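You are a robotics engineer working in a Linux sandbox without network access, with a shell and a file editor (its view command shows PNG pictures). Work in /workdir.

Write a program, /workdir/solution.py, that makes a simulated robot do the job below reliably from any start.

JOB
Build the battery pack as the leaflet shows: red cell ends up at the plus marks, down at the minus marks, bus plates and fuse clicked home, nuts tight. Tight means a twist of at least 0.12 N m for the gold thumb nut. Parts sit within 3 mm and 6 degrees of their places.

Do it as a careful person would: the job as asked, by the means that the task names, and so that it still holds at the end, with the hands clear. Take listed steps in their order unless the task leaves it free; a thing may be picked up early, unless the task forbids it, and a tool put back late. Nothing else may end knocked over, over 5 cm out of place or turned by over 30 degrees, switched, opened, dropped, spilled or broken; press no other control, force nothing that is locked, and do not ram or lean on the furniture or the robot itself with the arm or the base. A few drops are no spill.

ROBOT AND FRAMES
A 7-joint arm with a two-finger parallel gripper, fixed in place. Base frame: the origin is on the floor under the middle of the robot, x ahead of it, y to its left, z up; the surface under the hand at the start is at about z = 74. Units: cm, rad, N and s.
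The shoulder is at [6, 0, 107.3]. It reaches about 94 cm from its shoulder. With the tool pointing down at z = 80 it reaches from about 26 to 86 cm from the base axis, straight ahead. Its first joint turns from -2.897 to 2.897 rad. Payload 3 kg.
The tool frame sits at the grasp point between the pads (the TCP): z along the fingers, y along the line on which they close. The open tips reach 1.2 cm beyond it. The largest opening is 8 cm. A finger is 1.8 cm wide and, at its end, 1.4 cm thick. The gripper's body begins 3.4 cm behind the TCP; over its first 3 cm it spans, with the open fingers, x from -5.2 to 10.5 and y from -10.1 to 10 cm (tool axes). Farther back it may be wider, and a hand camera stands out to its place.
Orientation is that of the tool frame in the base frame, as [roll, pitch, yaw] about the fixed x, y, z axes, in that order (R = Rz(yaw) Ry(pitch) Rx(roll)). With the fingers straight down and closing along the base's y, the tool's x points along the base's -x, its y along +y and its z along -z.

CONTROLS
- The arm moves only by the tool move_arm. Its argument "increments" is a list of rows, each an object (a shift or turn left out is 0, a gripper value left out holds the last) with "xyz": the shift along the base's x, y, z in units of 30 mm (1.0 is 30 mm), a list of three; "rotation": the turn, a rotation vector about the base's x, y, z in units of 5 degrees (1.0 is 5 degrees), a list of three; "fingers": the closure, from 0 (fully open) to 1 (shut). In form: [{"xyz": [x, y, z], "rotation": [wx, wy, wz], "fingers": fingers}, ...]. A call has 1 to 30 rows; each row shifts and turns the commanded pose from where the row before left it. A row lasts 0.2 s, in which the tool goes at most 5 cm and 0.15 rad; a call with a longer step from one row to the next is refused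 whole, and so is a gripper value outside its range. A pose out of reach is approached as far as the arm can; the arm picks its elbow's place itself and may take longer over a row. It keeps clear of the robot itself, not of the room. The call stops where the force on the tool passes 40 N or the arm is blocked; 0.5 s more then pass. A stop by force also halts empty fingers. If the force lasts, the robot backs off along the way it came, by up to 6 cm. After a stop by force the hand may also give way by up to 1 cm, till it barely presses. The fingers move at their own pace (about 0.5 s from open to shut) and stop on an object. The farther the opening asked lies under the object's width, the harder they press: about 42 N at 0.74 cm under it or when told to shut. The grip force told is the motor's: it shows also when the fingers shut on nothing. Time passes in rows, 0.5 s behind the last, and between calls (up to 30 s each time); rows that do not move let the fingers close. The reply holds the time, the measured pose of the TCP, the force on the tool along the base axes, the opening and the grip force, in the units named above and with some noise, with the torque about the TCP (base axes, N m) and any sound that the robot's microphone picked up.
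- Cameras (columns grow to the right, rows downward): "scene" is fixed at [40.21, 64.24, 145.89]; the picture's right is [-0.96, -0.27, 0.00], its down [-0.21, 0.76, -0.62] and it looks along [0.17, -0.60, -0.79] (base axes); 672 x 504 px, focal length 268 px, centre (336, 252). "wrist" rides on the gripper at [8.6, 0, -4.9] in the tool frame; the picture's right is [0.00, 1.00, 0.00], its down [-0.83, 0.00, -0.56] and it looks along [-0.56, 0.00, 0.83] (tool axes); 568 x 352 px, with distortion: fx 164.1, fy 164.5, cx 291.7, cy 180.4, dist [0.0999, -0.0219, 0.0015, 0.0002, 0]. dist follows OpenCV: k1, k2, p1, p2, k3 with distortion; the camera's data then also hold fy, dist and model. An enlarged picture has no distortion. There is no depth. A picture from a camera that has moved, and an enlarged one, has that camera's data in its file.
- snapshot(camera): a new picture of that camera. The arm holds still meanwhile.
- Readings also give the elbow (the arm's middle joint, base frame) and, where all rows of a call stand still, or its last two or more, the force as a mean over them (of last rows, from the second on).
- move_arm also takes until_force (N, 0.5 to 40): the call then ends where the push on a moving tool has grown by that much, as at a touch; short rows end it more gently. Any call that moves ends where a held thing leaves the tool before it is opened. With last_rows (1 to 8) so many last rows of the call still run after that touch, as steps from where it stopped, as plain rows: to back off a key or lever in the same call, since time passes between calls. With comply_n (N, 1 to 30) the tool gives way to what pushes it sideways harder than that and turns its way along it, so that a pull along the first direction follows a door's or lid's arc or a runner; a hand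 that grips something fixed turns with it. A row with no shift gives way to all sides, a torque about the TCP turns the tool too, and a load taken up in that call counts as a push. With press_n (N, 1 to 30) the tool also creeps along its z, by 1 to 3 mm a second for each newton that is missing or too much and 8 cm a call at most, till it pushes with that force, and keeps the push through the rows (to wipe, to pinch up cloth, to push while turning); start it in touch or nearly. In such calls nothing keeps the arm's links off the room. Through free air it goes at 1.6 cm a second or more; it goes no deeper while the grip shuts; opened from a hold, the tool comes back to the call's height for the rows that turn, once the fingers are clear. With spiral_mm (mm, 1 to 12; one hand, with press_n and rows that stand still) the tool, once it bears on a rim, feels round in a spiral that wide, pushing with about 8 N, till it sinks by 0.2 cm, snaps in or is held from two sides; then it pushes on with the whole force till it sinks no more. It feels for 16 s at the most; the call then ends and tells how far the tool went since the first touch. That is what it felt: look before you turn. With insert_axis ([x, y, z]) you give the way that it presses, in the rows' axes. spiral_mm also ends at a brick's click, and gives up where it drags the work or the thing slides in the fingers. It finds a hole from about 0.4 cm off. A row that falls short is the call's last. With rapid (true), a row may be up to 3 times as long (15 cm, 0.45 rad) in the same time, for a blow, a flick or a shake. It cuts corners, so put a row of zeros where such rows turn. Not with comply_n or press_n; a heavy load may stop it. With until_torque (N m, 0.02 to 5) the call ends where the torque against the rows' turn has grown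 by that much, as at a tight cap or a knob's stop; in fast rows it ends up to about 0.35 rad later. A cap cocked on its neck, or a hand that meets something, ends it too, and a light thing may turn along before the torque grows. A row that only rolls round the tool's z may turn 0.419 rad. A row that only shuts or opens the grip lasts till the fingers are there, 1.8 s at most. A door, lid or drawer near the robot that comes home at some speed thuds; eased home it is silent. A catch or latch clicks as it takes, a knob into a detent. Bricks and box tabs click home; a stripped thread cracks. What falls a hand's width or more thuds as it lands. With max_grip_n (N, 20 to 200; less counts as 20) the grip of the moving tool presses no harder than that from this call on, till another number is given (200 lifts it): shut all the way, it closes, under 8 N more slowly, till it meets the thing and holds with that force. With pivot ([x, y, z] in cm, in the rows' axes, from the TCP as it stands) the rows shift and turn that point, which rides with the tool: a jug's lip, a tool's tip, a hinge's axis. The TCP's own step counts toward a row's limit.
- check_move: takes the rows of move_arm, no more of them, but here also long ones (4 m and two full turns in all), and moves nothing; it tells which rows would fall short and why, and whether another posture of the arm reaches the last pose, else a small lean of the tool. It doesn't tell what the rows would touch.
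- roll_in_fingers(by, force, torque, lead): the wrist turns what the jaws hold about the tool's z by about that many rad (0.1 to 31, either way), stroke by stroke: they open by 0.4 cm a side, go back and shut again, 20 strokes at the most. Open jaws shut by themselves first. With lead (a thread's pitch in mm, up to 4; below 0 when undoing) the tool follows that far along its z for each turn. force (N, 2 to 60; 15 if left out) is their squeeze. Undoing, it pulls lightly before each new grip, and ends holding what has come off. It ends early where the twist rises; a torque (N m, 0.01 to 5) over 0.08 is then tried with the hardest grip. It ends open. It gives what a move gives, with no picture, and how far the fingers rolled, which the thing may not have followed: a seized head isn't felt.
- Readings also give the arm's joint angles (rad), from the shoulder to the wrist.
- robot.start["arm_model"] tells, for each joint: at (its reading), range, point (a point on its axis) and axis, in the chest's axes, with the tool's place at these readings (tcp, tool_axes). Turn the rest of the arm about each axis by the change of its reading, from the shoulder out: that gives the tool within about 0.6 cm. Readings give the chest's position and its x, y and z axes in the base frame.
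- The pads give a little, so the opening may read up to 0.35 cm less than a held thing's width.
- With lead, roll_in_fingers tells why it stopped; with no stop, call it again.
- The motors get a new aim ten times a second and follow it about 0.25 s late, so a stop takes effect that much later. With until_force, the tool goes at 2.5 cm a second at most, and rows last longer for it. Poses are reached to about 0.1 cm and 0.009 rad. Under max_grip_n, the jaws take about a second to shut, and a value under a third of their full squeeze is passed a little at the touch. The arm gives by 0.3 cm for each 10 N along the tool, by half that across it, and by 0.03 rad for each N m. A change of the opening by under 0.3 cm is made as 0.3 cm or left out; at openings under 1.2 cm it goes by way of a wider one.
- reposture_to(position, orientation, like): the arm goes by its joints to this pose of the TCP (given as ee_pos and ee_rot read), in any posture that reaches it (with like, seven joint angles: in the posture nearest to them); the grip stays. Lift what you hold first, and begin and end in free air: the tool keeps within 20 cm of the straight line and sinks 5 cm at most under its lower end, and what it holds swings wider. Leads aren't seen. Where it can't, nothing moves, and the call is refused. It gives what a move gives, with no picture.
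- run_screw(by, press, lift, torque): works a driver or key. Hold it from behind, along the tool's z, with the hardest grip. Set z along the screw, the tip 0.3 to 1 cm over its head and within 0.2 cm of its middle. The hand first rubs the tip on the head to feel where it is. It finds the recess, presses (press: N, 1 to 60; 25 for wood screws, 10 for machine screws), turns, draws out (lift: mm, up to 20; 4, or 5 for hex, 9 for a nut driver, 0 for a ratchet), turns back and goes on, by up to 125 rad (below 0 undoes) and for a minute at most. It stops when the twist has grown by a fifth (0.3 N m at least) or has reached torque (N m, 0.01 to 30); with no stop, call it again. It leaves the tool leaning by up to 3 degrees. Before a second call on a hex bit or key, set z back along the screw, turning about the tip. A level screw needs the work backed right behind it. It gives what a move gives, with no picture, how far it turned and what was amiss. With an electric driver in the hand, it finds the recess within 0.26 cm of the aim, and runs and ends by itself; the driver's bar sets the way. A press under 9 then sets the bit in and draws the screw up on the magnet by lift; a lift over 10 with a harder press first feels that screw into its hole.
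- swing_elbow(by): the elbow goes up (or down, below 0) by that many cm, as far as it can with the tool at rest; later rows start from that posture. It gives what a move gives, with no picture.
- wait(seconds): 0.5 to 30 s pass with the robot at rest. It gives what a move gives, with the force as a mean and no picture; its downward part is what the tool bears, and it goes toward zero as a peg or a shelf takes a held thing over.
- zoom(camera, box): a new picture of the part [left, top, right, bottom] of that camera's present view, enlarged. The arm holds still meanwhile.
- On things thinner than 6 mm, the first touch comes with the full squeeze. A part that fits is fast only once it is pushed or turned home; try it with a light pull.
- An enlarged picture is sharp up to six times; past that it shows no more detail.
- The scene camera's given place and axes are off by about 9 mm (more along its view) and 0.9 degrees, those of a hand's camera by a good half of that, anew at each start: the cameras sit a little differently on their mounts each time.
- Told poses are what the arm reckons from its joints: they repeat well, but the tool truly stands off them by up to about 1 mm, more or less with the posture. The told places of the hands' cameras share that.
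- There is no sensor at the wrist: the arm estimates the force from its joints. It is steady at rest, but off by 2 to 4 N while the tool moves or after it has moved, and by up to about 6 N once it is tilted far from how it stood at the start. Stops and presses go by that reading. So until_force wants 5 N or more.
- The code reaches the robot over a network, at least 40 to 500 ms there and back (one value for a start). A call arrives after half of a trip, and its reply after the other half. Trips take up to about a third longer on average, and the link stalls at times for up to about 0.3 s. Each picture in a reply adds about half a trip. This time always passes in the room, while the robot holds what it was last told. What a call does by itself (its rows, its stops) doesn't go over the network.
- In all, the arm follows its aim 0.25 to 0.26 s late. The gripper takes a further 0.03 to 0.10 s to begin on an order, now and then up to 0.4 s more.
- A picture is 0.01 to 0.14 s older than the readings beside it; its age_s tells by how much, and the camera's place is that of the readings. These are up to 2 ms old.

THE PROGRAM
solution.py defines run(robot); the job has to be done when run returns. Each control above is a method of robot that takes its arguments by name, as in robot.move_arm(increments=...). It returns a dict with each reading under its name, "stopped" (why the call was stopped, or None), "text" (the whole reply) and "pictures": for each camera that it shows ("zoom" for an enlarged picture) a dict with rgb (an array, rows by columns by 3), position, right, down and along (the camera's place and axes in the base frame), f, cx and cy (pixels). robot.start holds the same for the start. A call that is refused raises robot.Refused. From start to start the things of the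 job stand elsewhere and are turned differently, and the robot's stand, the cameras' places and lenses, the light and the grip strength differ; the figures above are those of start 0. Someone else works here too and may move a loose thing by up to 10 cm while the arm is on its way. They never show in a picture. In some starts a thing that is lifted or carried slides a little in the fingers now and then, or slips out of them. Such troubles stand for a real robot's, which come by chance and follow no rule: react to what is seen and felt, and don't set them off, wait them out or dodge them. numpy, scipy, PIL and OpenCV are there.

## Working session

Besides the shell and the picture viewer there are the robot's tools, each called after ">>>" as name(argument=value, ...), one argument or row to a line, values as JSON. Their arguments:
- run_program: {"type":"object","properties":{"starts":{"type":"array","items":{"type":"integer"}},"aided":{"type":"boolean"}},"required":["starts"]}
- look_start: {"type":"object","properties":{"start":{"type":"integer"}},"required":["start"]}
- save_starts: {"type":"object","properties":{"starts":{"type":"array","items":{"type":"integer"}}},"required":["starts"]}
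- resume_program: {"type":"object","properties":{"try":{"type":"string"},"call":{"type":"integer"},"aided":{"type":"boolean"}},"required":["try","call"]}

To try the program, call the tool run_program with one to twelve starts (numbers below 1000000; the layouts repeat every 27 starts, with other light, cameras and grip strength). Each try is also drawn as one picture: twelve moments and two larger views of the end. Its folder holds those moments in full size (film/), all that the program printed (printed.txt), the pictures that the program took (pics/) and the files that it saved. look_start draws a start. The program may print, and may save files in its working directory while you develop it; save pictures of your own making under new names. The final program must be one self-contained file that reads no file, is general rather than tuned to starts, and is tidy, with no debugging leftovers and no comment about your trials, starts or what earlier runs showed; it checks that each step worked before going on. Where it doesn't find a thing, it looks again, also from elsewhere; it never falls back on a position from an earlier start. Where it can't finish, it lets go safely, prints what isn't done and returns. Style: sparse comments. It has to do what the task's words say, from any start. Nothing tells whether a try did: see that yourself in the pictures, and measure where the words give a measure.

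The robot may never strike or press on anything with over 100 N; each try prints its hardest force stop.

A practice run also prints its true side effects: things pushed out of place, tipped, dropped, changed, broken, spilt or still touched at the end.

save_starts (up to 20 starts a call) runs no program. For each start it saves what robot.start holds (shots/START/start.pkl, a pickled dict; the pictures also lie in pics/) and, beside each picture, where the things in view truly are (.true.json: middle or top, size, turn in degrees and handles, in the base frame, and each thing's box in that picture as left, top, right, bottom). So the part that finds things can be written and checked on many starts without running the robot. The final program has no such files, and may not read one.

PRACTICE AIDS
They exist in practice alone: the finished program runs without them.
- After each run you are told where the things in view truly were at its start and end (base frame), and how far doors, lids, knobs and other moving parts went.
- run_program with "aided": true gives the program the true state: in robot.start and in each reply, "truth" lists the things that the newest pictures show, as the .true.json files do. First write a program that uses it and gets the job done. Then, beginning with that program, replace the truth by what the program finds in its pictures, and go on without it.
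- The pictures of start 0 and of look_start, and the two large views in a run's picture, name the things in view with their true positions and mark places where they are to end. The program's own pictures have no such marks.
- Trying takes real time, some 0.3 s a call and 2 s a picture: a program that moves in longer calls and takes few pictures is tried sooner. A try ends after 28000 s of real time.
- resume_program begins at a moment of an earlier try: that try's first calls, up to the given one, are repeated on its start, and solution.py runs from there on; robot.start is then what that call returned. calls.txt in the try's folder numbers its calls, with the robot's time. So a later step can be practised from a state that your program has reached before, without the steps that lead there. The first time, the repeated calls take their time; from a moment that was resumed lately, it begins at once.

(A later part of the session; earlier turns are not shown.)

View /workdir/runs/049_start231/film.png

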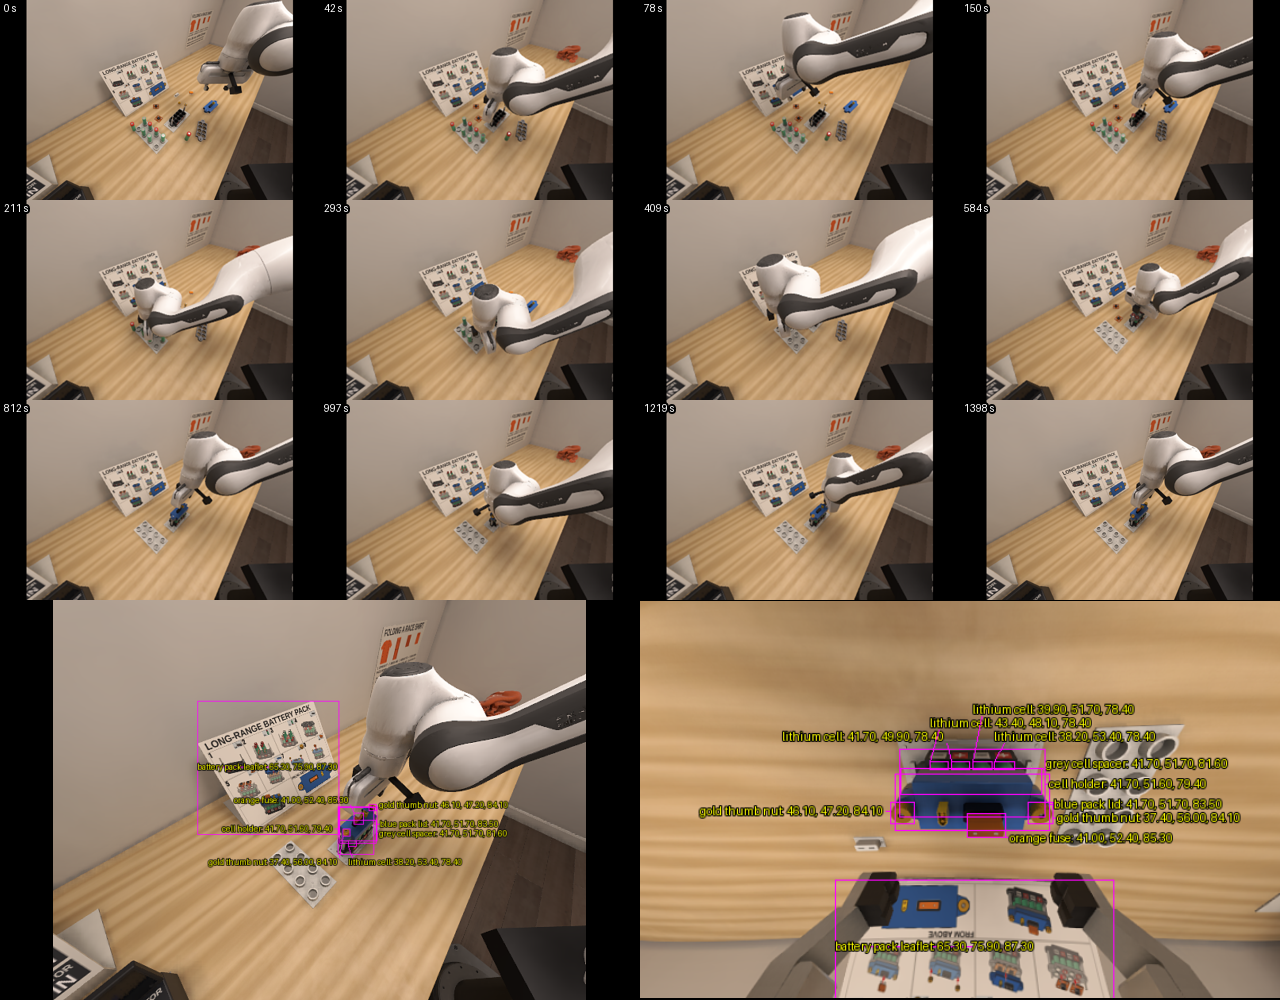

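```bash
cd /workdir && for d in runs/049_*; do cmp -s $d/solution.py solution.py && echo "== $d same file" || echo "== $d DIFFERENT"; cat $d/printed.txt | tail -8; done; echo; echo "== 048_start219"; tail -6 runs/048_start219/printed.txt
```

```text
== runs/049_start223 same file
lid: the part left the fingers
The pack is built.
== runs/049_start224 same file
The pack is built.
== runs/049_start225 same file
The pack is built.
== runs/049_start226 same file
spacer: the spacer is no longer where it was seen
The pack is built.
== runs/049_start227 same file
The pack is built.
== runs/049_start228 same file
The pack is built.
== runs/049_start229 same file
red-up cell at (-3.75, -1.25): the part left the fingers
bus plate 2: the bus plate is no longer where it was seen
The pack is built.
== runs/049_start230 same file
The pack is built.
== runs/049_start231 same file
spacer: the part left the fingers
lid: the lid is no longer where it was seen
fuse: the part left the fingers
The pack is built.
== runs/049_start232 same file
nut 1: the nut is no longer where it was seen
The pack is built.
== runs/049_start234 same file
The pack is built.
== runs/049_start235 same file
bus plate 2: the bus plate is no longer where it was seen
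The pack is built.

== 048_start219
[1201] red-down cell at (3.75, -1.25): no cell in sight
[1384] red-down cell at (3.75, -1.25): no cell in sight
[1535] red-down cell at (3.75, -1.25): no cell in sight
[1687] red-down cell at (3.75, -1.25): no cell in sight
[1863] red-down cell at (3.75, -1.25): no cell in sight
[1889] Not done: red-down cell at (3.75, -1.25); spacer; bus plate 1; bus plate 2; lid; nut 1; nut 2; fuse
```

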